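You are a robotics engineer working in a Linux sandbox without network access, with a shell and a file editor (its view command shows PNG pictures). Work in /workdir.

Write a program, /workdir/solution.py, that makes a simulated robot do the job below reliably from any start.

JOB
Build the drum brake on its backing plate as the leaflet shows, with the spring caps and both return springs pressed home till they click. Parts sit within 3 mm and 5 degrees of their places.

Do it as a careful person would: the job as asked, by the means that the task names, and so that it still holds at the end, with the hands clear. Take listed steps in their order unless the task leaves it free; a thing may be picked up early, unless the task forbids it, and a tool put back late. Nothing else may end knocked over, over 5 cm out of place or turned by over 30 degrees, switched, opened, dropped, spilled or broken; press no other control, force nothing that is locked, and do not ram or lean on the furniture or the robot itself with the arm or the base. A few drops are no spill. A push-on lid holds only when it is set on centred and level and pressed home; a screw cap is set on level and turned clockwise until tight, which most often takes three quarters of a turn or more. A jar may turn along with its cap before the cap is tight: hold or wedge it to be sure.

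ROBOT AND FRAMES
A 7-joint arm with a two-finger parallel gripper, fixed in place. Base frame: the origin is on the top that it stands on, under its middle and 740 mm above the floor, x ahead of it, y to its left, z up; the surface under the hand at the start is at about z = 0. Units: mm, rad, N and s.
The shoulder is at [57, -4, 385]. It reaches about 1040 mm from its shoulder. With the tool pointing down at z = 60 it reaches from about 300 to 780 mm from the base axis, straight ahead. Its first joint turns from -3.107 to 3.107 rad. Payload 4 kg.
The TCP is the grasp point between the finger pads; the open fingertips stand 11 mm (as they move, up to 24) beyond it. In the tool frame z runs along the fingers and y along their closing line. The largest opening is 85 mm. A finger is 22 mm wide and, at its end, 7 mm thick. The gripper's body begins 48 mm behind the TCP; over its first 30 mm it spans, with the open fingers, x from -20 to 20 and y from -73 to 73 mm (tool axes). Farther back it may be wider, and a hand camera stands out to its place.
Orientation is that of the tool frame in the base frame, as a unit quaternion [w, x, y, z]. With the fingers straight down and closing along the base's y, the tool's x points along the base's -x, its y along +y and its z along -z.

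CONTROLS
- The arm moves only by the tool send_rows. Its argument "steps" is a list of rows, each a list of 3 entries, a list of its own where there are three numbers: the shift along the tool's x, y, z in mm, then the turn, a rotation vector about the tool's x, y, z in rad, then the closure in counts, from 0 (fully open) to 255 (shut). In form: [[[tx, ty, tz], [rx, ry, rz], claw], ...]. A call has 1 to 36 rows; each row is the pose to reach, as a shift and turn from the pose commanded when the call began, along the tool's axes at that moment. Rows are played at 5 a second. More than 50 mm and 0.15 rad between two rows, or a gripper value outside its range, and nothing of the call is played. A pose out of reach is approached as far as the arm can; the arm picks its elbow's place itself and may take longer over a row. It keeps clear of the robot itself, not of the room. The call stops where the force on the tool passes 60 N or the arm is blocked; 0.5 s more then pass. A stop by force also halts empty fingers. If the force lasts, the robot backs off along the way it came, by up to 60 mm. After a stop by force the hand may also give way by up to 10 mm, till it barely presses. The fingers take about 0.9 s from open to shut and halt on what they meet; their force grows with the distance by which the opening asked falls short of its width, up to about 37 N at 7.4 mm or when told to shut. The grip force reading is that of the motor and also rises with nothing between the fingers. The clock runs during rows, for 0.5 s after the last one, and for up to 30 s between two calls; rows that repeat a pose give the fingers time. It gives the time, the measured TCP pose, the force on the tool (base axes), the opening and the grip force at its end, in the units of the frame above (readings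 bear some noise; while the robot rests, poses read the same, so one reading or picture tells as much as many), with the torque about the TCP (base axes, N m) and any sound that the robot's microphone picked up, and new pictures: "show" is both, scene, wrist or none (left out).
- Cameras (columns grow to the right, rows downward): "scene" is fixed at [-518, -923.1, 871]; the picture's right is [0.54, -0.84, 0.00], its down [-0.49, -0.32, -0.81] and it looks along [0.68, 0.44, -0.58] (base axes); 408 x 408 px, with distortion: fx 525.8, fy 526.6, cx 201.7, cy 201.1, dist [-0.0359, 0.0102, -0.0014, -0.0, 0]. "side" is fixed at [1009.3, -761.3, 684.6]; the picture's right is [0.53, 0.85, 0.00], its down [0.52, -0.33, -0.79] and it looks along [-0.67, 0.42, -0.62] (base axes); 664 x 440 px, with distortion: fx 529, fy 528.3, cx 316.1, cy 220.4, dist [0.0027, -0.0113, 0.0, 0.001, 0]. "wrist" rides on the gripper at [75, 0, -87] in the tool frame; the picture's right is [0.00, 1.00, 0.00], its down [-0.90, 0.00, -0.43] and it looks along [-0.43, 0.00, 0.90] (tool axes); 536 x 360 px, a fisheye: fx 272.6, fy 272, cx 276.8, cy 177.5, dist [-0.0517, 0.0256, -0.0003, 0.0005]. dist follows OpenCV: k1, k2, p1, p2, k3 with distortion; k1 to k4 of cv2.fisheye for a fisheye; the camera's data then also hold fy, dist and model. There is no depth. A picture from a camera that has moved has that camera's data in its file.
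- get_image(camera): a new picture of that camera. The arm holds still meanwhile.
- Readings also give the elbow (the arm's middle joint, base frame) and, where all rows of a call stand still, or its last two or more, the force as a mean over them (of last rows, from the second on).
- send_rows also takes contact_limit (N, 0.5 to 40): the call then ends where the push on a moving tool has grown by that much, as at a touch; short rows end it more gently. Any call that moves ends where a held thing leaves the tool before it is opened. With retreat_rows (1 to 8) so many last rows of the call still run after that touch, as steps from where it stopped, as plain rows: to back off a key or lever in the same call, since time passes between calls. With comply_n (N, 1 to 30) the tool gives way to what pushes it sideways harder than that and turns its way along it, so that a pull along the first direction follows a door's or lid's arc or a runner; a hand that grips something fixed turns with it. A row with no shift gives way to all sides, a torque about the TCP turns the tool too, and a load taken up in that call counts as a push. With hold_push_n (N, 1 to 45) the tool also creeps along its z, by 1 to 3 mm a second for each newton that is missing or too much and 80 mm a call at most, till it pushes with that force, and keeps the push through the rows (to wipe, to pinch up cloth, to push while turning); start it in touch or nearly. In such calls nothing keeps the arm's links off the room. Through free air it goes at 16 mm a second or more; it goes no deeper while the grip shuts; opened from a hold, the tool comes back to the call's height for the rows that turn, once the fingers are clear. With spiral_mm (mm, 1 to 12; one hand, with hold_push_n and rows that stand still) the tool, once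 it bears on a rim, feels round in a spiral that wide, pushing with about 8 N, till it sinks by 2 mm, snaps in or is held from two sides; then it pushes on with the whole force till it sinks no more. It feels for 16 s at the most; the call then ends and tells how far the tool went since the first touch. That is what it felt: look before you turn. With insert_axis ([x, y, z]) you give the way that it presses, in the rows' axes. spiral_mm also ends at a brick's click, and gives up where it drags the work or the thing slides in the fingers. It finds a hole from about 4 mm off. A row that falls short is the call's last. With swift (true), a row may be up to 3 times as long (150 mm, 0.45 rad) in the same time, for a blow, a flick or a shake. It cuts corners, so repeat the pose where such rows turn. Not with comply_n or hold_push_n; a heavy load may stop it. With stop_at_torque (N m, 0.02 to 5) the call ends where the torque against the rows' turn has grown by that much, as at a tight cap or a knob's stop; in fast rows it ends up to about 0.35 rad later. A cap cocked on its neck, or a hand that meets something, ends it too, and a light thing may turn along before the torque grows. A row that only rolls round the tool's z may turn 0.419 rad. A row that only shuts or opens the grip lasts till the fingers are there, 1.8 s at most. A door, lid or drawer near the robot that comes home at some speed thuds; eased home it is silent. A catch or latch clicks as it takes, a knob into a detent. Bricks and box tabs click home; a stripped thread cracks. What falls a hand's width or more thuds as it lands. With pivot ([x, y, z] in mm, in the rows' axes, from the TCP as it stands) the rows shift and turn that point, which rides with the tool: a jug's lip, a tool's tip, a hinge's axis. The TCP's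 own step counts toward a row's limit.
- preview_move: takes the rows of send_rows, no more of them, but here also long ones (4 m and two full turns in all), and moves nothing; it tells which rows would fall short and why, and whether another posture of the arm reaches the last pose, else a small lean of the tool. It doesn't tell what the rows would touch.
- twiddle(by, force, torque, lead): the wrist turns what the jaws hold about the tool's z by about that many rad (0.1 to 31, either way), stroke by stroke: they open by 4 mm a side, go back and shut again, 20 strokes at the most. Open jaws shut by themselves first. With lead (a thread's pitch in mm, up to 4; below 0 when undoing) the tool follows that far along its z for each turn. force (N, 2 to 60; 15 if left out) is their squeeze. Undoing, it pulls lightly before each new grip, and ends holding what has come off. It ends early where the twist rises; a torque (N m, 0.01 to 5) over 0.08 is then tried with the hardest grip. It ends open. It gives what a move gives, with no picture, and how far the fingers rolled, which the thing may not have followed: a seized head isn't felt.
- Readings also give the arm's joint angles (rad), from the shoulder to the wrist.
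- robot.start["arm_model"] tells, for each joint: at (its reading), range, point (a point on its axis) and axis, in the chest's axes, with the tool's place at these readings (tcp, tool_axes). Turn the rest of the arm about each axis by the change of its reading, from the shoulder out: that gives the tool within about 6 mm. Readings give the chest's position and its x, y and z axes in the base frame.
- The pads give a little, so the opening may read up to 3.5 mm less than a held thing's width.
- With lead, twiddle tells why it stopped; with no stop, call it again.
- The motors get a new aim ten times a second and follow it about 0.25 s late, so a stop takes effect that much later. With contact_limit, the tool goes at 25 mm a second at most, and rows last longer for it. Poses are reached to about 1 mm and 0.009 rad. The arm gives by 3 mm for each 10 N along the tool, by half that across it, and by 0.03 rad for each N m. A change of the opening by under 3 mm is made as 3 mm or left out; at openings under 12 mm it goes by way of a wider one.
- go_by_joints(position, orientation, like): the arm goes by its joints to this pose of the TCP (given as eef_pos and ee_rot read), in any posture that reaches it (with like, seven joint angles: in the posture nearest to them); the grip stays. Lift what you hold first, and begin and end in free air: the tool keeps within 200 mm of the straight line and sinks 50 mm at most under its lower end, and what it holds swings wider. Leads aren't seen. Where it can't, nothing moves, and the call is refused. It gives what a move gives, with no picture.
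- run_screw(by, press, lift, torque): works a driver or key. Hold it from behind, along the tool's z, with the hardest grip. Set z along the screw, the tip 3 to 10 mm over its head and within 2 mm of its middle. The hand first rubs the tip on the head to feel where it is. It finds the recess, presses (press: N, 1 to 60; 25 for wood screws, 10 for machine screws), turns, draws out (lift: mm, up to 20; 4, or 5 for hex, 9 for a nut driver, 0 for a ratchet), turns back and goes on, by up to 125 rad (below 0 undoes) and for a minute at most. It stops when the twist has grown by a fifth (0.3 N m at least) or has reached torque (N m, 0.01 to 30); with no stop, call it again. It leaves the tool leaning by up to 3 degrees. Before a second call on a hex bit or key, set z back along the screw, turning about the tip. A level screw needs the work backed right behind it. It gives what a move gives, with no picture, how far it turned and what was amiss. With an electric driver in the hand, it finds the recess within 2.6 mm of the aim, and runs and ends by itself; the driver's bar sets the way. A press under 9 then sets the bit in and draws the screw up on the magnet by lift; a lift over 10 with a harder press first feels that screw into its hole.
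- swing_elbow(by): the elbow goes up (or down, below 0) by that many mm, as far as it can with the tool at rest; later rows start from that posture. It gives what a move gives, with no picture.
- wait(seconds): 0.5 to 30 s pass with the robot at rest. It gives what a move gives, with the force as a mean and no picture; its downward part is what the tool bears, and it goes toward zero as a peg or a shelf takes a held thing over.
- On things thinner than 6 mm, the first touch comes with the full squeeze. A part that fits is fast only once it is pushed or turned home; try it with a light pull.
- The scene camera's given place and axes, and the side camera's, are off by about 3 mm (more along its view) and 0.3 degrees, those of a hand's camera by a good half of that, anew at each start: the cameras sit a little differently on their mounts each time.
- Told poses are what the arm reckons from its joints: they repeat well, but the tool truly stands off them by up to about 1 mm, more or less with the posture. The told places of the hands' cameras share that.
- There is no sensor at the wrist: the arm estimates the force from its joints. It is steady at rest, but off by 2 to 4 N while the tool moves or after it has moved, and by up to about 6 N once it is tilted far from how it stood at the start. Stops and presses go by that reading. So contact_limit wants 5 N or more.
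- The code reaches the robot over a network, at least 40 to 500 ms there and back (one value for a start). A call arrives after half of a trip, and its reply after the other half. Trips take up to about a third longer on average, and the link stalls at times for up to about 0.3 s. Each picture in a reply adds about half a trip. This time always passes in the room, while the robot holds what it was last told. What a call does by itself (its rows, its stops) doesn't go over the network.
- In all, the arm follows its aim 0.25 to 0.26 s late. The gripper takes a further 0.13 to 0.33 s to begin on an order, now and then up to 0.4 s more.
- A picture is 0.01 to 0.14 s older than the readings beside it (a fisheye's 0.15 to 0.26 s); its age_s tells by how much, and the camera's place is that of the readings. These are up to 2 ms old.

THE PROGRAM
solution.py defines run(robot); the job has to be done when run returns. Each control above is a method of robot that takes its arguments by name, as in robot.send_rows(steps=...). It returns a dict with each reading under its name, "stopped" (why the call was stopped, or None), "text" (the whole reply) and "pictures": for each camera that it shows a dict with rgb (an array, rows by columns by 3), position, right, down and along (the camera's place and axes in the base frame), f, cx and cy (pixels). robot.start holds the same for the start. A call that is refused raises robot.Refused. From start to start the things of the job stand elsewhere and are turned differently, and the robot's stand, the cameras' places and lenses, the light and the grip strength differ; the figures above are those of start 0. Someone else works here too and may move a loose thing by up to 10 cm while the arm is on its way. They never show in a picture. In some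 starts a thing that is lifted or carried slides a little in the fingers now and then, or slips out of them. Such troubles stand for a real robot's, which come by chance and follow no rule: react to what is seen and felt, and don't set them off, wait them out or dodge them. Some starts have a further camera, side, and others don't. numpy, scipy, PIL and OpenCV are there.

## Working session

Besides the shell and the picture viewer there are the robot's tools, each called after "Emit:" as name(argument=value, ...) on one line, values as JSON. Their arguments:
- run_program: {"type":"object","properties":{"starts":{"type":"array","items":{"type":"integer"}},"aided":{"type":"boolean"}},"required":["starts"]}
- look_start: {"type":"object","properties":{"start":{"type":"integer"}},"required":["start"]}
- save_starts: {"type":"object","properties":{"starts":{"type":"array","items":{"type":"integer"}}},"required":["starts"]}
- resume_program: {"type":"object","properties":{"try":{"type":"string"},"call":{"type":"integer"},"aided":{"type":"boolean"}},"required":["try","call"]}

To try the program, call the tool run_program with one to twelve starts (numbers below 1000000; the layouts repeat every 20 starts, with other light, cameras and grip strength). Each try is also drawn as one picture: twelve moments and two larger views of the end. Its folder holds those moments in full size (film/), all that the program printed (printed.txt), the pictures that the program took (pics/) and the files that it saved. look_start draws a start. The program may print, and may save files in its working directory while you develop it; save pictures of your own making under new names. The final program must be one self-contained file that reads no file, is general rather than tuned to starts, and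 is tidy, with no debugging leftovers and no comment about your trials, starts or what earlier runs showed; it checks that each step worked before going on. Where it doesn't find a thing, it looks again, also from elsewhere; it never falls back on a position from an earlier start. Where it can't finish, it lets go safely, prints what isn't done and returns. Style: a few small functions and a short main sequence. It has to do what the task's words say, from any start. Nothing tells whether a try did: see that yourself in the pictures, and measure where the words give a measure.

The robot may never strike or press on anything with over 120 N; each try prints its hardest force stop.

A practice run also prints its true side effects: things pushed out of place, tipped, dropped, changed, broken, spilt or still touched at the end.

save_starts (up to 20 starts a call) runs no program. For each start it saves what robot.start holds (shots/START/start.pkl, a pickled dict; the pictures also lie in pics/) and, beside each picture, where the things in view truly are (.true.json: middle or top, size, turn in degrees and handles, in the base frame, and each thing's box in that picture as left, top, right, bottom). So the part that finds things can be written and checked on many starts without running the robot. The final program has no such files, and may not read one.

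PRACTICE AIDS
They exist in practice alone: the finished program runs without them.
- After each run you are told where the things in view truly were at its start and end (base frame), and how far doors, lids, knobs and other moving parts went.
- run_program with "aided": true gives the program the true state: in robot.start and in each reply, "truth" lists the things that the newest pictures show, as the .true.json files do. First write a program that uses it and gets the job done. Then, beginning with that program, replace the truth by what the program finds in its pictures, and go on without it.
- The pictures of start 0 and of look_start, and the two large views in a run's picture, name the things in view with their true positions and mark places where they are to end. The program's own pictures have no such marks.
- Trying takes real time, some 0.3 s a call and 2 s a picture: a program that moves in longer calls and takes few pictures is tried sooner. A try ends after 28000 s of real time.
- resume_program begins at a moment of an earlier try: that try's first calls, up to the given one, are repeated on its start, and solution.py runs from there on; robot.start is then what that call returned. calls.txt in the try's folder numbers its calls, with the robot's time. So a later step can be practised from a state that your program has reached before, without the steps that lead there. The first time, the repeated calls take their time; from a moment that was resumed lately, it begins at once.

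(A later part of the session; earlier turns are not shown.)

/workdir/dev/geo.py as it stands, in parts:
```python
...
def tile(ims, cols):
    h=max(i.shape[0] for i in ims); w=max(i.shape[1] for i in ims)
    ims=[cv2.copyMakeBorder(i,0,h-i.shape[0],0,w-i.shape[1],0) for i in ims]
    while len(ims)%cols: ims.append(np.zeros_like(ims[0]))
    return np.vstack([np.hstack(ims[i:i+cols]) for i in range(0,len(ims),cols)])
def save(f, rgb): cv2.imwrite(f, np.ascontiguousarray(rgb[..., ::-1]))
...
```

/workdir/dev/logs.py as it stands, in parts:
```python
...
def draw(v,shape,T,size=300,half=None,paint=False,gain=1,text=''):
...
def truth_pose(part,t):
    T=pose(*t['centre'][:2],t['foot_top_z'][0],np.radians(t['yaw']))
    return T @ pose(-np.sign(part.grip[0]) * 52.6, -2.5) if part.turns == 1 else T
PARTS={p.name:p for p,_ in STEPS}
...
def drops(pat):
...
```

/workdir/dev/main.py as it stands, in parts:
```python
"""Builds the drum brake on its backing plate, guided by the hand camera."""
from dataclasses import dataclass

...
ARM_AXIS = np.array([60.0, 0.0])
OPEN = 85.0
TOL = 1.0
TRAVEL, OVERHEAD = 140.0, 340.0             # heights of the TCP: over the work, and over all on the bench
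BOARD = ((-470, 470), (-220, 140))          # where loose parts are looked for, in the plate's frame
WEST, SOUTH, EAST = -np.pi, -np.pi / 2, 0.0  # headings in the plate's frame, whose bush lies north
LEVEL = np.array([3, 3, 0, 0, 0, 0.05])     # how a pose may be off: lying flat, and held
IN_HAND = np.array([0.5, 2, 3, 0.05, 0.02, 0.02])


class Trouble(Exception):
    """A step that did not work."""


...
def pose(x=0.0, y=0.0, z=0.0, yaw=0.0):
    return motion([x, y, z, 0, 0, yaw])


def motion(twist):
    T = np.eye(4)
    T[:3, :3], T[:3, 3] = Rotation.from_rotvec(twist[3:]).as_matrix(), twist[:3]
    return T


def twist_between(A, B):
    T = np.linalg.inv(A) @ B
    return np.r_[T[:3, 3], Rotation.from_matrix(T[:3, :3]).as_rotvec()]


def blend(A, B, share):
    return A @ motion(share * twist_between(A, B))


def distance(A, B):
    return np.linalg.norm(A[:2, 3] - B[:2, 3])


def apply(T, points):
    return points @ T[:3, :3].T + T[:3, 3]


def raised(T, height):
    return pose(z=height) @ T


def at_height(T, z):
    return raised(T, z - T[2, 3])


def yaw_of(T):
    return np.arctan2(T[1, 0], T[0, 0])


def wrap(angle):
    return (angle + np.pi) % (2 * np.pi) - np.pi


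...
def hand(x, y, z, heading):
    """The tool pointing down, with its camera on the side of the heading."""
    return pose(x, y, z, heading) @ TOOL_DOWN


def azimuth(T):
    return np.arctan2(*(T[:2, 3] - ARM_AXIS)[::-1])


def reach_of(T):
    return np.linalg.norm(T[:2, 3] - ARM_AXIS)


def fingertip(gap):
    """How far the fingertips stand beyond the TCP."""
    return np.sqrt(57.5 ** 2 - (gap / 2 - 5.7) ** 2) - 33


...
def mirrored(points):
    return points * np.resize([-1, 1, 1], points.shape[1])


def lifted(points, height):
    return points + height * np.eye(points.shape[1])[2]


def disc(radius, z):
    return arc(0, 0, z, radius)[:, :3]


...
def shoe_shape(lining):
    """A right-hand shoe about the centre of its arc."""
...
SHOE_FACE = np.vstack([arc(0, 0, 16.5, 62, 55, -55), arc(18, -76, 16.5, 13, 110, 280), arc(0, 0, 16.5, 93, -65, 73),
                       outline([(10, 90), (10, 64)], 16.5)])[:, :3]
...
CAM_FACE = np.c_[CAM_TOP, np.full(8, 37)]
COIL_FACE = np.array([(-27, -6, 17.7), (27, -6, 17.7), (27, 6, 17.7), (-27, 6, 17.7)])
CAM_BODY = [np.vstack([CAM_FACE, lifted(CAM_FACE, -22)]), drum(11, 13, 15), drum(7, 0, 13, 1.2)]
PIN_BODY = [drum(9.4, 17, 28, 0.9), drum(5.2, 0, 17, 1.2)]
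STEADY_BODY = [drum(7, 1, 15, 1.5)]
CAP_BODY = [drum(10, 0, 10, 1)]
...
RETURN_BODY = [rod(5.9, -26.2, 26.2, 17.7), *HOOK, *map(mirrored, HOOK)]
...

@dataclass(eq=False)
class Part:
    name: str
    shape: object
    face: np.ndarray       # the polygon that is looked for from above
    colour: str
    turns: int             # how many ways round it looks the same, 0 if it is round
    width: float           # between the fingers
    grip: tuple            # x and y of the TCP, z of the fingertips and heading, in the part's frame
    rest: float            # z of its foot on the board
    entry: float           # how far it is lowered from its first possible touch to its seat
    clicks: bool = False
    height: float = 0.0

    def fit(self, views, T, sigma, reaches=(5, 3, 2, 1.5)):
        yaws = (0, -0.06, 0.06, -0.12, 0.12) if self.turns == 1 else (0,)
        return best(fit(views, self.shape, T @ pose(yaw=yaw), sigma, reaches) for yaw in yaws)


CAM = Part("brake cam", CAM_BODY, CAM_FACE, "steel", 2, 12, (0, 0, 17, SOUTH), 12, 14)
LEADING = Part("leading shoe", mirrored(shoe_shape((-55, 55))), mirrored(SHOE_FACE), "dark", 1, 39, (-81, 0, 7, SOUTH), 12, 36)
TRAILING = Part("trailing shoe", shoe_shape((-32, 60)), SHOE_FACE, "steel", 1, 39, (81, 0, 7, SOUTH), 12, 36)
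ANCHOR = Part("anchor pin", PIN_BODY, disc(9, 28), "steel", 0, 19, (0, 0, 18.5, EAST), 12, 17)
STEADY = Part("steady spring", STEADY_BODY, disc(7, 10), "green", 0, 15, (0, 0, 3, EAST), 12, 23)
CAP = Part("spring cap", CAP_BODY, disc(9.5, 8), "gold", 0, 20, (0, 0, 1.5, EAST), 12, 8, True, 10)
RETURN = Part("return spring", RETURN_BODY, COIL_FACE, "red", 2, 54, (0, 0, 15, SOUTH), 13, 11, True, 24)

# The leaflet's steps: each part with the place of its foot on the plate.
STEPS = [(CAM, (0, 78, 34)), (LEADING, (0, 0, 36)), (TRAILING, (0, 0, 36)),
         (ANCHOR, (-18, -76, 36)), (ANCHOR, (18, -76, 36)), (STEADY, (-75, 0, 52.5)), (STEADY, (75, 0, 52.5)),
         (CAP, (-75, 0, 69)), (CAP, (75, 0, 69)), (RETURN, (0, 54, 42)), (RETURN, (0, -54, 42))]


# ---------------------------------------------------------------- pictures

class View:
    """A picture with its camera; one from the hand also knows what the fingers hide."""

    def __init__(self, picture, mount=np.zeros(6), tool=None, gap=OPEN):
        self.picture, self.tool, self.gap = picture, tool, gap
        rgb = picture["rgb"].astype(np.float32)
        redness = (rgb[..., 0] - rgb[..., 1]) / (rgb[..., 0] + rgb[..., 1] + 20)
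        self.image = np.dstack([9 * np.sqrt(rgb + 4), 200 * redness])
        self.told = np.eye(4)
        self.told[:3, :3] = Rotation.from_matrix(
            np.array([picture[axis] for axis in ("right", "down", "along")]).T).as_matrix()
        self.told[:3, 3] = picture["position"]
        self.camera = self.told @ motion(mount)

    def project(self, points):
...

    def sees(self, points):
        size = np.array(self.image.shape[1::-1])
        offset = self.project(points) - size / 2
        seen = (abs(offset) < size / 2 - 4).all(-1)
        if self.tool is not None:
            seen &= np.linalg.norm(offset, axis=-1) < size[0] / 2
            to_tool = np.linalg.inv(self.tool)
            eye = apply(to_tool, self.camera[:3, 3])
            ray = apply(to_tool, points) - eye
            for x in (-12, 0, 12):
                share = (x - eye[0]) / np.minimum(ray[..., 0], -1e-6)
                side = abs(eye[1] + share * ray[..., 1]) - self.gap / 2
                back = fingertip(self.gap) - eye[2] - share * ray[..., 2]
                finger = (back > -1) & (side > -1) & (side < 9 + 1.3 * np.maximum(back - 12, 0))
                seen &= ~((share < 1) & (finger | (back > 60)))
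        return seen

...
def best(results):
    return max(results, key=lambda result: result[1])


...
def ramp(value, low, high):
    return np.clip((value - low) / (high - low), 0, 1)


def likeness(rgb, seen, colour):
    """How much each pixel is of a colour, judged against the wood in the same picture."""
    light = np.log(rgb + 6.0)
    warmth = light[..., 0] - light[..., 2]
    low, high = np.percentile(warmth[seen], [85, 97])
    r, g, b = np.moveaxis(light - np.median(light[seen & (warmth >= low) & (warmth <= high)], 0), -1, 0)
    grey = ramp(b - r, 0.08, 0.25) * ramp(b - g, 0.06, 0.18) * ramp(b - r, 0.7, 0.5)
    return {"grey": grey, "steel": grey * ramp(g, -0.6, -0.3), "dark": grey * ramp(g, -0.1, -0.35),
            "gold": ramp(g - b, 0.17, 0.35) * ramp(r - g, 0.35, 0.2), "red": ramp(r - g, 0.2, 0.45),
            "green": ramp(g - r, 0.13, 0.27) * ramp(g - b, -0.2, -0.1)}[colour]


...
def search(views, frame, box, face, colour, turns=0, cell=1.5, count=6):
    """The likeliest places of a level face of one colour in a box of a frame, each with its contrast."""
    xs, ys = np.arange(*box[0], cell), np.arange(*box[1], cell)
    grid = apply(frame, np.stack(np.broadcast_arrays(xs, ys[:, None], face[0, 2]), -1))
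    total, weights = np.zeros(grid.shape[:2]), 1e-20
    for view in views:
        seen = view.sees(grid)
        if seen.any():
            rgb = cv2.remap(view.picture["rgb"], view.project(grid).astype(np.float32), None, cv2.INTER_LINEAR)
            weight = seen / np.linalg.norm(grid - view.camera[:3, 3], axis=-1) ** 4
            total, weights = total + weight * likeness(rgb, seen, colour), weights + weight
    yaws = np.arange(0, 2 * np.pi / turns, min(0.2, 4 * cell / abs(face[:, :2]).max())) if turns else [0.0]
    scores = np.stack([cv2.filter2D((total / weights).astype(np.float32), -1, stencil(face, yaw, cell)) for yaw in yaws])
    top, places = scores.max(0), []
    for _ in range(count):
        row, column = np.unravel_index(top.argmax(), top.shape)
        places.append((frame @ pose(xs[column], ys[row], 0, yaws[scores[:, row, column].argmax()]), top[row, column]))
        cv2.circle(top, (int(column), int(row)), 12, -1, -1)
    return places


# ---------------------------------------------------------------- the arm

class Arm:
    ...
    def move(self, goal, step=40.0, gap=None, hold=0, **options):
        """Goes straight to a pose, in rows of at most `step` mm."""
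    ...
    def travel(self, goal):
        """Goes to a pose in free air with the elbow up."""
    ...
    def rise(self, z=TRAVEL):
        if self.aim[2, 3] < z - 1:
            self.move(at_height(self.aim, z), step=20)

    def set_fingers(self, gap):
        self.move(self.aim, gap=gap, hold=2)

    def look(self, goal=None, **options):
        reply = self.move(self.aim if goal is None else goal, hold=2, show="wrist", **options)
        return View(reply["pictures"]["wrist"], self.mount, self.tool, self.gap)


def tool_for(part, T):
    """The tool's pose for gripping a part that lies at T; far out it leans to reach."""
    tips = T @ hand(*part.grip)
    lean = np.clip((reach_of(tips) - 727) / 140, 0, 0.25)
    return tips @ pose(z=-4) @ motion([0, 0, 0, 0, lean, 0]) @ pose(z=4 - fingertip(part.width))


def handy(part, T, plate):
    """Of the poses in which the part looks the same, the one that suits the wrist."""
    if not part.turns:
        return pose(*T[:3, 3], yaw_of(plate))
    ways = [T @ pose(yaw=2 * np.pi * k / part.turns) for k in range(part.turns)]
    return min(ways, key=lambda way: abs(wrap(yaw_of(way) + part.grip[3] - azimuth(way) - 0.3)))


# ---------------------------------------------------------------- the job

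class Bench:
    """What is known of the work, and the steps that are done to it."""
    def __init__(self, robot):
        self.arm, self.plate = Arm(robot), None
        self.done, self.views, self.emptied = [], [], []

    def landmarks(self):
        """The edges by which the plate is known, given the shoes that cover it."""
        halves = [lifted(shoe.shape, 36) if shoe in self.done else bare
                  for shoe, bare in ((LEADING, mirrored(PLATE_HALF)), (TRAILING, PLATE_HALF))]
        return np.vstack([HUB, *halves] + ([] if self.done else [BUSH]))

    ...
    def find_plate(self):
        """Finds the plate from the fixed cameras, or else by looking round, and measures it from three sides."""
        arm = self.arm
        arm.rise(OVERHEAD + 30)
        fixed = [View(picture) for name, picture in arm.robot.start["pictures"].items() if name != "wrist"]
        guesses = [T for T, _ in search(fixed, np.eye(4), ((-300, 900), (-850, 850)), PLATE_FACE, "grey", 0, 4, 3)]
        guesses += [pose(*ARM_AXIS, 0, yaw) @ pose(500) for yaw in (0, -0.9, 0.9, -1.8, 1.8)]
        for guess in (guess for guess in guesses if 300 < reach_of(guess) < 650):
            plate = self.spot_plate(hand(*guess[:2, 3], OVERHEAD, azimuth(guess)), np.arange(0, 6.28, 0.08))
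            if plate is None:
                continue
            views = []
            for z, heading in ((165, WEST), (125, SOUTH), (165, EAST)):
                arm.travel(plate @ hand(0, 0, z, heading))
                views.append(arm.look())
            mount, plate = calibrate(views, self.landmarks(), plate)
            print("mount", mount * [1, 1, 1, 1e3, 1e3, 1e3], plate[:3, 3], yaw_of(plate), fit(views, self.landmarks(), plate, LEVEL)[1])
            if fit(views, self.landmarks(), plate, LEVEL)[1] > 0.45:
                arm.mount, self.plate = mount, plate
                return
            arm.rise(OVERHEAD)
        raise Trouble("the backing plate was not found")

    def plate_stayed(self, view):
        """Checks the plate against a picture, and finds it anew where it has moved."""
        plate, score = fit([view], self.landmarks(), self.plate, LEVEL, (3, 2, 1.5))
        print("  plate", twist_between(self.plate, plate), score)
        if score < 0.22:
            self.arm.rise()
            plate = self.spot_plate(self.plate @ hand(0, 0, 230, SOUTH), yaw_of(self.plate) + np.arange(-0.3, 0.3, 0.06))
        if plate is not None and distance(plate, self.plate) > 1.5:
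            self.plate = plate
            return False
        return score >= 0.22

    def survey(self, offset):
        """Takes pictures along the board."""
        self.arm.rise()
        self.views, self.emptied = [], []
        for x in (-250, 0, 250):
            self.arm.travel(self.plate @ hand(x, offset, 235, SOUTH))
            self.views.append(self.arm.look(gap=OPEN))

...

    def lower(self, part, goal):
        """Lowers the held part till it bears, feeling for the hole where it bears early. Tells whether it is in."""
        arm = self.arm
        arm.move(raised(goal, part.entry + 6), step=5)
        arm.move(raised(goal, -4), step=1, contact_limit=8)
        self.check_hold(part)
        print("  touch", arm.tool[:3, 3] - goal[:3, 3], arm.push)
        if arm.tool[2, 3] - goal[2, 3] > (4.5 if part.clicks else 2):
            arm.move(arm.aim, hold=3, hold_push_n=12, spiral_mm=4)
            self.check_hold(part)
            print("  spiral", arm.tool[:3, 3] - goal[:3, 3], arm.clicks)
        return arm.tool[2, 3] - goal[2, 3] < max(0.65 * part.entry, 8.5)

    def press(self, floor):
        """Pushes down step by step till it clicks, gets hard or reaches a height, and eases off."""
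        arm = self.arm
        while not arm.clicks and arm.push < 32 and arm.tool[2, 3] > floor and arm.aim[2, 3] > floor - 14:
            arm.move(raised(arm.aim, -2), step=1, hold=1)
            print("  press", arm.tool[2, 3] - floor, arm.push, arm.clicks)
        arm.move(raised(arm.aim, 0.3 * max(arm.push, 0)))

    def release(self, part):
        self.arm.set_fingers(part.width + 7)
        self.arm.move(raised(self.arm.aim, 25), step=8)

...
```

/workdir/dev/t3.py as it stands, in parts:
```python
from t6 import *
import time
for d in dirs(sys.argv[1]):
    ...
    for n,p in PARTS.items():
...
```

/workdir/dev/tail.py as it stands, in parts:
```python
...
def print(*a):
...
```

View /workdir/pics/a0.png

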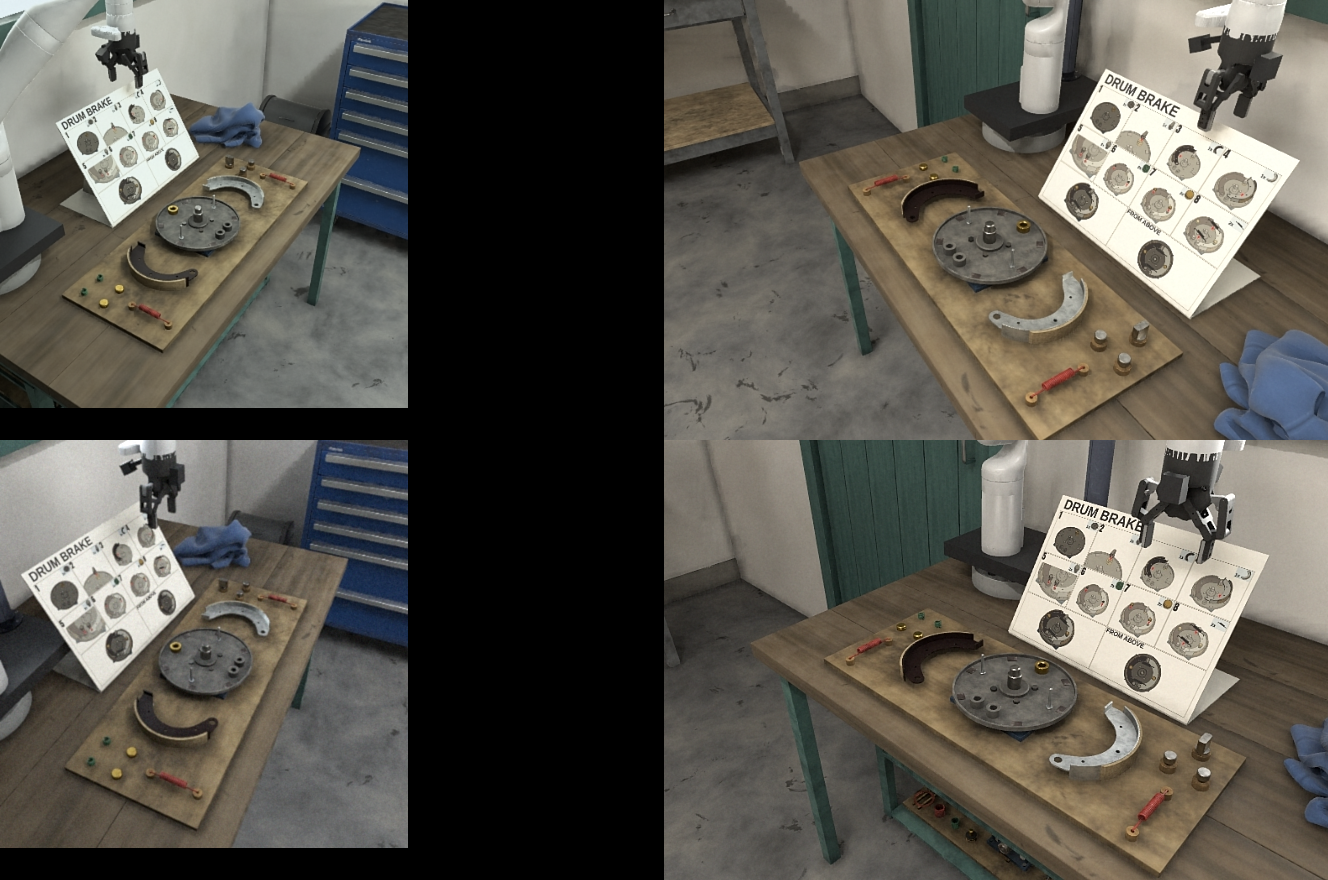

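```bash
cd /workdir/dev; cp main.py main_v2.py; python - <<'E'
s=open('main.py').read()
def rep(a,b,n=1):
    global s
    assert s.count(a)>=1,a
    s=s.replace(a,b) if n==0 else s.replace(a,b,n)
def between(a,b,new):
    global s
    i=s.index(a); j=s.index(b,i) if b else len(s); s=s[:i]+new+s[j:]
rep("from dataclasses import dataclass","from dataclasses import dataclass, replace")
between("OPEN = 85.0","\n\nclass Trouble",'''OPEN = 85.0
TRAVEL, OVERHEAD = 140.0, 340.0              # heights of the TCP: over the work, and over all on the bench
BOARD, BOARD_TOP = ((-470, 470), (-220, 150)), 12.0  # where loose parts are looked for, in the plate's frame
CLEARING = (-325, -15, BOARD_TOP, 0.35)      # where there is room to stand a toppled part up
WEST, SOUTH, EAST = -np.pi, -np.pi / 2, 0.0  # headings in the plate's frame, whose bush lies north
LEVEL = np.array([3, 3, 0, 0, 0, 0.05])      # how far a pose may be off: lying flat, fallen, and held
FALLEN = np.array([3, 3, 3, 0, 0, 0.15])
TILTED = np.array([3, 3, 5, 0.1, 0.1, 0.05])
IN_HAND = np.array([0.5, 2, 3, 0.05, 0.02, 0.02])
''')
rep("< TOL)","< 1)")
rep('''def twist_between(A, B):''','''def pitched(angle, centre=np.zeros(3)):
    return pose(*centre) @ motion([0, 0, 0, 0, angle, 0]) @ pose(*-centre)


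def twist_between(A, B):''')
between("@dataclass(eq=False)","# The leaflet's steps",'''@dataclass(eq=False)
class Part:
    name: str
    shape: object
    face: np.ndarray     # the polygon that is looked for from above
    colour: str
    turns: int           # how many ways round it looks the same, 0 if it is round
    width: float         # between the fingers
    grip: np.ndarray     # the pose of the fingertips in the part's frame
    entry: float         # how far it is lowered from its first possible touch to its seat
    lies: tuple = ()     # how it rests when toppled: tilt and spin in degrees, turns, and width across
    crown: float = 0.0   # the height at which it is pressed, if it has to click
    rest: float = BOARD_TOP
    tilt: float = 0.0
    spin: float = 0.0

    @property
    def is_shoe(self):
        return not isinstance(self.shape, list)

    @property
    def middle(self):
        return (self.face if self.is_shoe else self.shape[0]).mean(0)

    def toppled(self, tilt, spin, turns, width):
        """The part as it lies with its top toward x."""
        tilt, spin = np.radians([tilt, spin])
        shape = [apply(pitched(tilt, self.middle) @ pose(yaw=spin), solid) for solid in self.shape]
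        rest = BOARD_TOP - np.vstack(shape)[:, 2].min()
        return replace(self, shape=shape, turns=turns, width=width, rest=rest, tilt=tilt, spin=spin)

    def alike(self, T, yaw):
        """Of the poses in which the part looks as at T, the one nearest to a yaw."""
        off = wrap(yaw - yaw_of(T))
        return T @ pose(yaw=off - wrap(off * self.turns) / self.turns if self.turns else off)

    def fit(self, views, T, sigma, reaches=(5, 3, 2, 1.5)):
        yaws = (0, -0.06, 0.06, -0.12, 0.12) if self.is_shoe else (0,)
        return best(fit(views, self.shape, T @ pose(yaw=yaw), sigma, reaches) for yaw in yaws)


CAM = Part("brake cam", CAM_BODY, CAM_FACE, "steel", 2, 12, hand(0, 0, 17, SOUTH), 14,
           ((104, 0, 1, 26), (90, 90, 1, 12), (180, 90, 2, 12)))
LEADING = Part("leading shoe", mirrored(shoe_shape((-55, 55))), mirrored(SHOE_FACE), "dark", 1, 39,
               hand(-81, 0, 7, SOUTH), 36)
TRAILING = Part("trailing shoe", shoe_shape((-32, 60)), SHOE_FACE, "steel", 1, 39, hand(81, 0, 7, SOUTH), 36)
ANCHOR = Part("anchor pin", PIN_BODY, disc(9, 28), "steel", 0, 19, hand(0, 0, 18.5, EAST), 17,
              ((77, 0, 1, 19), (180, 0, 0, 19)))
STEADY = Part("steady spring", STEADY_BODY, disc(7, 10), "green", 0, 15, hand(0, 0, 3, EAST), 23, ((90, 0, 2, 15),))
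CAP = Part("spring cap", CAP_BODY, disc(9.5, 8), "gold", 0, 20, hand(0, 0, 1.5, EAST), 8, ((90, 0, 2, 20),), 10)
RETURN = Part("return spring", RETURN_BODY, COIL_FACE, "red", 2, 54, hand(0, 0, 15, SOUTH), 11,
              tuple((tilt, 90, 1, 54) for tilt in range(79, 181, 20)), 24, 13)

''')
rep('''        self.picture, self.tool, self.gap = picture, tool, gap
''','''        self.picture, self.tool, self.gap, self.earlier = picture, tool, gap, None
''')
rep('''    def sees(self, points):''','''    def light(self, grid):
        """The logarithm of the colours at a grid of points."""
        return np.log(cv2.remap(self.picture["rgb"], self.project(grid).astype(np.float32), None, cv2.INTER_LINEAR) + 6.0)

    def sees(self, points):''')
between("def likeness(","    warmth =",'''def novelty(light, earlier, seen):
    """A weight for each pixel that favours what has changed since an earlier picture."""
    change = cv2.blur(light - earlier, (3, 3))
    return 0.25 + 0.75 * ramp(abs(change - np.median(change[seen], 0)).max(-1), 0.08, 0.25)


def likeness(light, seen, colour):
    """How much each pixel is of a colour, judged against the wood in the same picture."""
''')
between('''            rgb = cv2.remap(view.picture["rgb"], view.project(grid)''',"    yaws = np.arange(0, 2",'''            light = view.light(grid)
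            match = likeness(light, seen, colour) * (novelty(light, view.earlier.light(grid), seen) if view.earlier else 1)
            weight = seen / np.linalg.norm(grid - view.camera[:3, 3], axis=-1) ** 4
            total, weights = total + weight * match, weights + weight
''')
rep('''# ---------------------------------------------------------------- the arm
''','''def sightings(views, frame, box, part, heights, count):
    """The likeliest places of a part whose middle may be at any of the heights, the best first."""
    face = lifted(part.face, part.middle[2] - part.face[0, 2])
    places = [place for z in heights for place in
              search(views, at_height(frame, z - part.middle[2]), box, face, part.colour, part.turns, 1.5, count)]
    distinct = []
    for T, contrast in sorted(places, key=lambda place: -place[1]):
        if all(distance(T, other) > 22 for other, _ in distinct):
            distinct.append((T, contrast))
    return distinct[:count]


def recognise(views, part, guesses):
    """How a part lies near one of the guesses. Gives the part as it lies with its pose, and the score."""
    if part.is_shoe:
        tries = [(part, T @ pitched(angle, part.middle), TILTED) for T in guesses for angle in (-0.24, -0.12, 0, 0.12, 0.24)]
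    else:
        tries = [(lie, T @ pose(yaw=yaw), FALLEN) for T in guesses for lie in (part, *(part.toppled(*way) for way in part.lies))
                 for yaw in (np.arange(0, 6.28 / lie.turns, 0.35) if lie.turns else [0])]
    fits = [(lie, *lie.fit(views, T, sigma, (8, 5, 3, 2, 1.5))) for lie, T, sigma in tries]
    return max(fits, key=lambda result: result[2])


# ---------------------------------------------------------------- the arm
''')
between("def tool_for(","# ---------------------------------------------------------------- the job",'''def tool_for(part, T):
    """The tool's pose for gripping a part that lies at T; far out it leans to reach."""
    tips = T @ part.grip
    lean = np.clip((reach_of(tips) - 727) / 140, 0, 0.25)
    return tips @ pitched(lean, np.array([0, 0, -4])) @ pose(z=-fingertip(part.width))


def leaning_grip(lie):
    """A grip from the side of a toppled part's top, with the fingertips' lower corner just clear of the board."""
    tips = hand(*lie.middle, WEST) @ pitched(LEAN) @ pose(z=1.5)
    clearance = apply(tips, np.array([-11, 0, 0]))[2] + lie.rest - BOARD_TOP
    return tips @ pose(max(1.5 - clearance, 0) / np.sin(LEAN))


''')
rep("WEST, SOUTH, EAST =","LEAN = 0.9                                   # of the hand when it takes a toppled part to stand it up\nWEST, SOUTH, EAST =")
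rep("self.done, self.views, self.emptied = [], [], []","self.done, self.earlier, self.homes = [], [], {}")
rep("for shoe, bare in ((LEADING","for shoe, bare in ((LEADING")
between("    def survey(self, offset):","    def lower(self",'''    def survey(self, offset=0):
        """Takes pictures along the board."""
        self.arm.rise()
        views = []
        for x in (-250, 0, 250):
            self.arm.travel(self.plate @ hand(x, offset - 10, 235, SOUTH))
            views.append(self.arm.look(gap=OPEN))
        return views

    def find(self, part):
        """The pose of the nearest such part that stands on the board, if a new survey shows one."""
        self.earlier = self.survey()
        places = search(self.earlier, raised(self.plate, part.rest), BOARD, part.face, part.colour, part.turns)
        fits = [part.fit(self.earlier, T, LEVEL) for T, contrast in places if contrast > 0.4]
        print("  found", [(np.round(T[:2, 3]).tolist(), round(float(a), 2), round(float(b[1]), 2)) for (T, a), b in zip(fits, places)])
        found = [T for T, score in fits if score > 0.5 and distance(T @ part.grip, self.plate) > 112]
        return min(found, key=reach_of, default=None)

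    def examine(self, part, guess):
        """Looks at a place from two sides; gives the part as it lies there, its pose and the score."""
        arm, views = self.arm, []
        middle = guess @ pose(*part.middle)
        for side in (-1.1, 0.5):
            heading = azimuth(middle) + side
            above = hand(*middle[:2, 3], TRAVEL + 20, heading) @ pose(min(0, 700 - reach_of(middle)))
            arm.travel(above)
            views.append(arm.look(above if part.is_shoe else at_height(above, 105), step=15, contact_limit=10))
            arm.rise()
        (closer, _), = sightings(views, guess, ((-60, 60),) * 2, part, middle[2, 3] + np.arange(-16, 17, 4), 1)
        lie, T, score = recognise(views, part, [guess] + [closer] * (distance(closer, guess) < 20))
        print("  examined", guess[:3, 3], closer[:3, 3], np.degrees(lie.tilt), T[:3, 3], yaw_of(T), score)
        if abs(T[2, 3] - lie.rest) < 3 and T[2, 2] > 0.998:
            T, _ = lie.fit(views, pose(*T[:2, 3], lie.rest, yaw_of(T)), LEVEL)
        return lie, T, score

    def locate(self, part):
        """Seeks a part that may lie anywhere and anyhow, first where something has changed."""
        fitted = [self.plate @ pose(*spot) for other, spot in STEPS[:len(self.done)] if other is part]
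        for offset in (0, -60, 40):
            views = self.survey(offset)
            for view, earlier in zip(views, self.earlier):
                view.earlier = None if offset else earlier
            places = sightings(views, self.plate, BOARD, part, (8, 20, 32, 44, 56, 68), 4)
            print("  sighted", [(np.round(T[:3, 3]).tolist(), round(float(a), 2)) for T, a in places])
            for guess, contrast in places:
                if contrast > 0.1 and all(distance(guess, seat) > 10 for seat in fitted):
                    lie, T, score = self.examine(part, guess)
                    if score > 0.5 and all(distance(T, seat) > 10 for seat in fitted):
                        return lie, T
        raise Lost(f"the {part.name} was not found")

    def approach(self, part, T):
        """Brings the open fingers round the part, as long as the pictures show it lying still; gives its pose."""
        arm = self.arm
        arm.travel(at_height(tool_for(part, T), TRAVEL))
        for _ in range(5):
            view = arm.look(raised(tool_for(part, T), 45), gap=part.width + 12)
            seen, score = part.fit([view], T, LEVEL)
            shift, T = distance(seen, T), seen
            print("  seen", T[:3, 3], yaw_of(T), score, shift)
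            if score < 0.4:
                raise Trouble("it is no longer where it lay")
            if shift < 1.2:
                break
        goal = tool_for(part, T)
        seen, score = part.fit([arm.look(goal, step=4, contact_limit=10)], T, LEVEL)
        print("  at", seen[:3, 3], score, arm.tool[2, 3] - goal[2, 3])
        if score < 0.3 or distance(seen, T) > 2 or arm.tool[2, 3] > goal[2, 3] + 2.5:
            raise Trouble("the fingers did not get round it")
        return blend(T, seen, 0.5)

    def pick(self, part, T):
        """Lifts the part; gives its pose in the tool's frame."""
        arm = self.arm
        T = self.approach(part, T)
        arm.set_fingers(0)
        print("  gap", arm.gap)
        self.span = arm.gap
        if abs(arm.gap - part.width) > 2.5 and not (part.tilt and arm.gap > 8):
            arm.set_fingers(part.width + 12)
            raise Trouble("the grip is not right")
        if not part.tilt:
            self.homes.setdefault(part.name, T)
        held = np.linalg.inv(arm.tool) @ T
        held[1, 3] -= (held @ part.grip)[1, 3]
        arm.move(raised(arm.aim, 20), step=5)
        arm.rise()
        self.check_hold()
        return held

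    def check_hold(self):
        if self.arm.gap < self.span - 4:
            raise Trouble("it slipped out of the fingers")

    def carry(self, goal):
        self.arm.move(at_height(goal, TRAVEL), step=15)
        self.check_hold()

    def regauge(self, part, view, held):
        """A shoe's pose in the fingers, where it may have slid. Small parts are left to the sense of touch."""
        if not part.is_shoe:
            return held
        T, score = best(part.fit([view], raised(view.tool @ held, -drop), IN_HAND) for drop in (0, 4, 8))
        print("  in hand", twist_between(view.tool @ held, T), score)
        return np.linalg.inv(view.tool) @ T if score > 0.5 else held

    def touch(self, goal, entry):
        """Lowers the held part till it bears."""
        self.arm.move(raised(goal, entry + 6), step=8)
        self.arm.move(raised(goal, -4), step=1, contact_limit=8)
        self.check_hold()
        print("  touch", self.arm.tool[:3, 3] - goal[:3, 3], self.arm.push)

''')
between("    def lower(self","    def press(self",'''    def lower(self, part, goal):
        """Sets the held part into its hole, feeling for that where it bears early. Tells whether it is in."""
        arm = self.arm
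        self.touch(goal, part.entry)
        if arm.tool[2, 3] - goal[2, 3] > (4.5 if part.crown else 2):
            arm.move(arm.aim, hold=3, hold_push_n=12, spiral_mm=4, insert_axis=(-arm.aim[2, :3]).tolist())
            self.check_hold()
            print("  spiral", arm.tool[:3, 3] - goal[:3, 3], arm.clicks)
        return arm.tool[2, 3] - goal[2, 3] < max(0.65 * part.entry, 8.5)

''')
between("    def release(self",None,'''    def release(self):
        self.arm.set_fingers(self.span + 7)
        self.arm.move(raised(self.arm.aim, 25), step=8)

    def place(self, part, spot, held):
        """Carries the part to its spot on the plate and sets it in; tells whether it went in."""
        arm = self.arm
        for attempt in range(4):
            goal = self.plate @ pose(*spot) @ np.linalg.inv(held)
            self.carry(goal)
            view = arm.look(raised(goal, part.entry + 10), step=5, contact_limit=10)
            self.check_hold()
            held, arm.clicks = self.regauge(part, view, held), 0
            goal = self.plate @ pose(*spot) @ np.linalg.inv(held)
            if (attempt > 1 or self.plate_stayed(view)) and self.lower(part, goal):
                if part.crown:
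                    self.press(goal[2, 3] - 4)
                self.release()
                return True
            arm.move(raised(arm.aim, 20), step=5)
            arm.rise()
        return False

    def put_back(self, part, held):
        """Returns the held part to where the first of its kind stood."""
        goal = self.homes[part.name] @ np.linalg.inv(held)
        self.carry(goal)
        self.lower(part, goal)
        self.release()

    def set_down(self, lie, held, T):
        """Lays the held part on the board, turned as at T."""
        T = raised(T, BOARD_TOP - apply(T, np.vstack(lie.shape))[:, 2].min())
        self.carry(T @ np.linalg.inv(held))
        self.touch(T @ np.linalg.inv(held), 4)
        self.arm.move(raised(self.arm.aim, 0.3 * max(self.arm.push, 0)))
        self.release()

    def fetch(self, lie, T, attempt):
        """Lays a toppled part in the clearing with its top to the east; a return spring is rolled toward its side."""
        rolls = lie.name == RETURN.name
        if rolls:
            lie = replace(lie, width=12, grip=hand(0, (0, 14, -14)[attempt % 3], lie.middle[2] - 3, SOUTH))
        elif attempt % 3 == 2:
            x = np.vstack(lie.shape)[:, 0]
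            lie = replace(lie, width=np.ptp(x), grip=hand((x.min() + x.max()) / 2, 0, lie.middle[2] - 3, SOUTH))
        else:
            lie = replace(lie, grip=hand(0, 0, lie.middle[2] - 3, EAST))
        if wrap(yaw_of(T @ lie.grip) - yaw_of(self.plate)) > 0:
            lie.grip = lie.grip @ pose(yaw=np.pi)
        held = self.pick(lie, T)
        self.carry(self.plate @ hand(*CLEARING[:3], SOUTH))
        self.set_down(lie, held, self.plate @ pose(*CLEARING) @ pitched(-min(lie.tilt - 1.37, 0.7) * rolls, lie.middle))

    def stand_up(self, lie, T):
        """Takes a part that lies in the clearing with a leaning hand and turns it toward upright."""
        held = self.pick(replace(lie, grip=leaning_grip(lie)), T)
        if lie.name == RETURN.name:
            self.put_back(RETURN, held @ pitched(lie.tilt, lie.middle) @ pose(yaw=lie.spin))
        else:
            self.set_down(lie, held, self.plate @ pose(*CLEARING) @ pitched(-min(lie.tilt, 1.82), lie.middle))

    def set_right(self, lie, T, attempt):
        """Brings a toppled part one step nearer to standing."""
        clearing = self.plate @ pose(*CLEARING)
        T = lie.alike(T, yaw_of(clearing))
        ready = distance(T, clearing) < 20 and abs(wrap(yaw_of(T) - yaw_of(clearing))) < 0.3
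        if ready and not (lie.name == RETURN.name and lie.tilt > 1.5):
            self.stand_up(lie, T)
        else:
            self.fetch(lie, T, attempt)

    def press_home(self, part, seat):
        """Presses a part that has not clicked with the shut fingertips."""
        top = seat @ hand(0, -2 * part.turns, part.crown + fingertip(0), yaw_of(part.grip))
        self.arm.rise()
        self.arm.travel(at_height(top, TRAVEL))
        self.arm.move(raised(top, 25), gap=0, hold=4)
        self.arm.move(raised(top, -2), step=1, contact_limit=8)
        self.press(top[2, 3] - 3)
        self.arm.move(raised(top, 25), step=8)

    def sits(self, part, seat):
        """Looks whether the part is on its seat."""
        view = self.arm.look(raised(tool_for(part, seat), 55), gap=OPEN)
        seen, score = part.fit([view], seat, LEVEL)
        print("  placed", twist_between(seat, seen), score)
        return score > 0.35 and distance(seen, seat) < 2.8

    def fit_part(self, part, T, spot, attempt):
        """Takes a standing part to its spot, gripped in another way at each attempt; tells whether it sits there."""
        swing = pose(yaw=(0, 0, 1, -1)[attempt % 4] * (0.35 if part.is_shoe else 0.9))
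        T = part.alike(T, yaw_of(self.plate) + (0 if part.turns else yaw_of(swing) - 0.6 * (attempt % 4 > 1)))
        held = self.pick(replace(part, grip=swing @ part.grip) if part.is_shoe else part, T)
        if not self.place(part, spot, held):
            self.put_back(part, held)
            raise Trouble("it did not go in")
        return self.sits(part, self.plate @ pose(*spot))

    def install(self, part, spot):
        """One step of the leaflet, tried anew as long as there is hope."""
        lie, T, failures = part, self.find(part), 0
        for _ in range(14):
            try:
                lie, T = self.locate(part) if T is None else (lie, T)
                if lie.tilt:
                    self.set_right(lie, T, failures)
                elif on_seat(part, T, self.plate @ pose(*spot)) or self.fit_part(part, T, spot, failures):
                    break
            except Trouble as trouble:
                print(f"{part.name}: {trouble}; looking again")
                failures += 1
            T = None
        else:
            raise Lost(f"the {part.name} could not be fitted")
        for _ in range(2):
            if part.crown and not self.arm.clicks:
                self.press_home(part, self.plate @ pose(*spot))
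        if part.crown and not self.arm.clicks:
            print(f"{part.name}: pressed hard, but no click was heard")
        self.done.append(part)


def on_seat(part, T, seat):
    off = twist_between(seat, part.alike(T, yaw_of(seat)))
    return np.linalg.norm(off[:2]) < 2.8 and abs(off[2]) < 5 and np.linalg.norm(off[3:]) < 0.08 + 0.1 * (part is CAM)


def run(robot):
    bench = Bench(robot)
    try:
        bench.find_plate()
        for part, spot in STEPS:
            print("==", part.name)
            bench.install(part, spot)
    except (Lost, robot.Refused) as reason:
        print(f"Stopped: {reason}. Not fitted:", ", ".join(part.name for part, _ in STEPS[len(bench.done):]))
    bench.arm.rise(200)
    bench.arm.set_fingers(OPEN)
''')
rep('''    """A step that did not work."""
''','''    """A step that did not work and may be tried again."""


class Lost(Exception):
    """The job can't go on."""
''')
rep('raise Trouble("the backing plate','raise Lost("the backing plate')
rep("score < 0.22","score < 0.27"); rep("score >= 0.22","score >= 0.27")
open('main.py','w').write(s)
E
sed -i 's/np.sign(part.grip\[0\])/np.sign(part.grip[0,3])/' logs.py
cat > t7.py <<'E'
from logs import *
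import time
ims=[]; rng=np.random.default_rng(0)
for tag,p,vs,t in drops('011*'):
    t0=time.time(); c=np.array(t['centre']); 
    if p.is_shoe:
        guess=pose(*c[:2],0,np.radians(t['yaw']))@pose(-np.sign(p.grip[0,3])*52.6,-2.5,c[2]-15)
    else: guess=pose(*c)@pose(*-p.middle)
    guess=pose(*rng.normal(0,[3,3,4]))@guess
    (closer,q),=sightings(vs,guess,((-60,60),)*2,p,guess[2,3]+p.middle[2]+np.arange(-16,17,4),1)
    lie,T,s=recognise(vs,p,[guess]+[closer]*int(distance(closer,guess)<20))
    pts=apply(T,np.vstack(lie.shape)[:,:3] if not p.is_shoe else p.face)
    print(tag,p.name,t['tilt'],'->',round(np.degrees(lie.tilt+np.arccos(min(1,T[2,2])))),'closer',apply(closer,p.middle)-c,round(q,2),'fit',(pts.min(0)+pts.max(0))/2-c,round(s,2),round(time.time()-t0,1))
    ims.append(draw(vs[0],lie.shape,T,200,text=tag))
geo.save('/workdir/pics/a0.png',geo.tile(ims,7))
E
python t7.py; python t3.py '009* 010*'
```

```text
2:26 brake cam 104 -> 104 closer [-8.62  5.6   2.56] 0.77 fit [-2.69  2.63 -1.09] 0.75 9.2
2:67 anchor pin 77 -> 77 closer [-50.69 -27.11  17.45] 0.41 fit [-0.91 -9.36 -1.85] 0.44 1.7
2:82 anchor pin 180 -> 180 closer [ 0.91 -0.16  1.19] 0.64 fit [ 0.47 -0.31  0.35] 0.81 3.0
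2:98 steady spring 0 -> 0 closer [ 0.7  -0.37  4.17] 0.94 fit [-0.04 -0.54  0.82] 0.98 1.6
2:114 steady spring 180 -> 90 closer [ 0.52 -0.66 -0.98] 0.45 fit [ 0.3  -0.07 -0.82] 0.71 1.6
2:143 leading shoe 2 -> 7 closer [-28.78 -29.    16.23] 0.16 fit [ 2.3   2.98 -3.67] 0.69 5.9
8:62 anchor pin 80 -> 77 closer [-39.27  61.63  -8.51] 0.49 fit [9.15 4.83 1.91] 0.4 1.6
8:77 anchor pin 0 -> 0 closer [-0.4   1.    9.41] 0.82 fit [ 0.07 -0.05 -0.02] 0.82 2.7
8:107 steady spring 90 -> 90 closer [-0.29 -1.22  1.03] 0.93 fit [-0.44 -1.95 -0.86] 0.86 0.9
8:122 spring cap 0 -> 0 closer [0.23 0.13 0.88] 0.96 fit [ 0.02 -0.4  -0.32] 0.91 1.3
8:137 spring cap 0 -> 0 closer [  4.47 -38.13   3.36] 0.81 fit [-0.38 -1.17 -0.97] 0.88 0.7
8:152 return spring 169 -> 179 closer [  0.12  -0.86 -10.58] 0.74 fit [ 0.44  0.22 -0.45] 0.81 28.1
8:167 return spring 79 -> 79 closer [-3.46 -3.39  3.14] 0.78 fit [4.06 3.98 1.72] 0.98 24.8
8:188 trailing shoe 17 -> 16 closer [-21.91   9.29  19.56] 0.01 fit [-10.09 -14.82   7.55] 0.96 6.0
8:201 leading shoe 12 -> 12 closer [ 7.51 -2.42  2.56] 0.17 fit [ 3.62  2.42 -1.3 ] 0.89 8.2
10:26 brake cam 90 -> 90 closer [ 2.06  2.87 -0.16] 0.62 fit [ 11.87   0.94 -11.84] 0.43 7.7
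10:68 anchor pin 77 -> 180 closer [-0.6  -0.55  5.43] 0.58 fit [-3.7  -1.21 17.15] 0.4 2.4
10:83 anchor pin 0 -> 0 closer [ 0.88 -0.01 10.63] 0.81 fit [ 0.21 -0.43  1.16] 0.91 3.0
10:98 steady spring 0 -> 0 closer [ 0.63 -0.31  1.72] 0.95 fit [ 0.14 -0.02  0.46] 0.95 1.5
10:113 steady spring 0 -> 0 closer [ 0.59 -0.55  1.35] 0.97 fit [-0.47  0.18 -0.42] 0.75 1.4
10:128 spring cap 0 -> 0 closer [-1.31 -0.51 -5.04] 0.66 fit [-0.25 -0.08 -0.88] 0.92 1.3
10:143 spring cap 0 -> 0 closer [-1.49 -0.51 -5.03] 0.7 fit [-0.37 -0.29 -0.53] 0.89 1.0
10:158 return spring 79 -> 79 closer [-5.75  2.46 -1.47] 0.8 fit [ 2.95 -1.26  1.41] 0.98 25.6
10:174 return spring 79 -> 79 closer [ 6.89  0.16 -1.27] 0.71 fit [-0.85  0.41  1.21] 0.75 25.4
10:198 leading shoe 10 -> 12 closer [48.06 87.5  -7.21] 0.03 fit [ 4.51 -0.98 -2.16] 0.75 6.5
15:26 brake cam 0 -> 0 closer [ 54.54 -16.98  -4.26] 0.83 fit [-0.4  -0.15  0.5 ] 0.78 4.5
15:67 anchor pin 0 -> 0 closer [ 0.15  0.01 12.75] 0.89 fit [-0.25  0.45 -0.43] 0.83 3.1
15:82 anchor pin 77 -> 77 closer [-1.9   1.87  7.64] 0.59 fit [ -4.17   8.41 -15.12] 0.35 2.8
15:98 steady spring 90 -> 90 closer [-0.83  0.39  2.32] 0.96 fit [-1.05  0.27  1.58] 0.84 1.0
15:114 steady spring 90 -> 90 closer [ 62.38 -47.26   6.76] 0.02 fit [ 0.19 -5.2   9.55] 0.25 0.5
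15:129 spring cap 0 -> 0 closer [-26.36   9.22  -1.73] 0.9 fit [-1.03  0.8  -1.46] 0.89 0.6
15:144 spring cap 0 -> 0 closer [-0.71  0.75  0.13] 0.92 fit [ 0.15 -0.21 -0.04] 0.94 1.0
15:159 return spring 79 -> 79 closer [-5.52  4.24 -1.36] 0.84 fit [ 4.27 -2.2   1.05] 0.99 25.4
15:175 return spring 175 -> 179 closer [ 0.3   0.01 -8.04] 0.78 fit [ 0.14 -0.05  0.03] 0.92 25.8
15:196 trailing shoe 14 -> 14 closer [-28.25  22.53  20.99] 0.18 fit [-10.82   5.69   6.29] 0.96 6.3
15:209 leading shoe 7 -> 10 closer [-34.39  21.26  15.98] 0.12 fit [ 3.31 -2.09  1.15] 0.78 6.4
9 |80*77 58*47|58*77 17*27|76*90 41*31|84*60 53*58|92*60  0*41|85*79 17*38|81*80 55*56 13.2
13|84*77 60*48|61*76 21*23|62*84 42*22|85*48 60*57|92*54  0*34|81*73 19*32|77*77 54*51 13.2
14|87*89 59*49|54*75 22*26|75*92 41*29|89*65 56*63|93*48  1*54|81*66 30*38|81*80 58*63 12.6
15|87*84 58*54|53*78 21*25|78*92 38*29|87*62 53*56|93*51  0*16|86*75 26*27|81*80 54*59 12.9
16|84*86 58*46|71*72 24*29|76*86 41*28|82*67 56*62|90*57  4*22|84*70 11*51|78*81 54*56 12.4
17|81*92 57*56|48*79 20*28|76*87 36*26|84*64 55*48|86*48  0*31|86*75 16*38|83*78 53*60 12.0
18|83*81 60*47|39*75 21*38|72*84 33*35|90*65 58*48|91*54  0*58|77*84 17*43|79*82 56*56 13.5
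19|84*88 59*43|40*65 23*23|70*70 42*23|87*56 56*45|88*33 10*18|79*63 10*47|52*78 53*48 13.2
20|84*86 59*55|53*70 21*27|73*84 41*21|86*45 56*56|89*51  1*39|80*68  8*47|78*76 52*53 11.9
21|84*75 58*45|49*71 17*27|73*77 36*25|80*58 55*46|88*57  0*38|77*54 11*45|80*76 53*58 13.9
22|84*87 61*48|50*79 19*27|71*84 41*25|90*61 56*48|89*51  1*31|83*80 16*40|81*77 55*58 13.8
23|82*71 64*21|49*73 21*23|71*74 37*27|87*52 58*45|92*42  1*32|86*68 13*41|79*77 54*53 13.9
24|89*84 60*60|57*81 22*22|75*90 39*30|89*64 59*53|90*63  4*47|83*73 17*43|79*76 54*63 13.6
25|85*75 63*51|40*67 22*20|67*73 44*22|91*65 58*40| 0* 0 91*57|80*68 13*40|75*76 53*60 14.8
34|87*73 62*47|40*68 20*25|70*78 34*23|93*44 57*46|85*33  0*34|79*70 10*33|79*77 56*51 14.1
```

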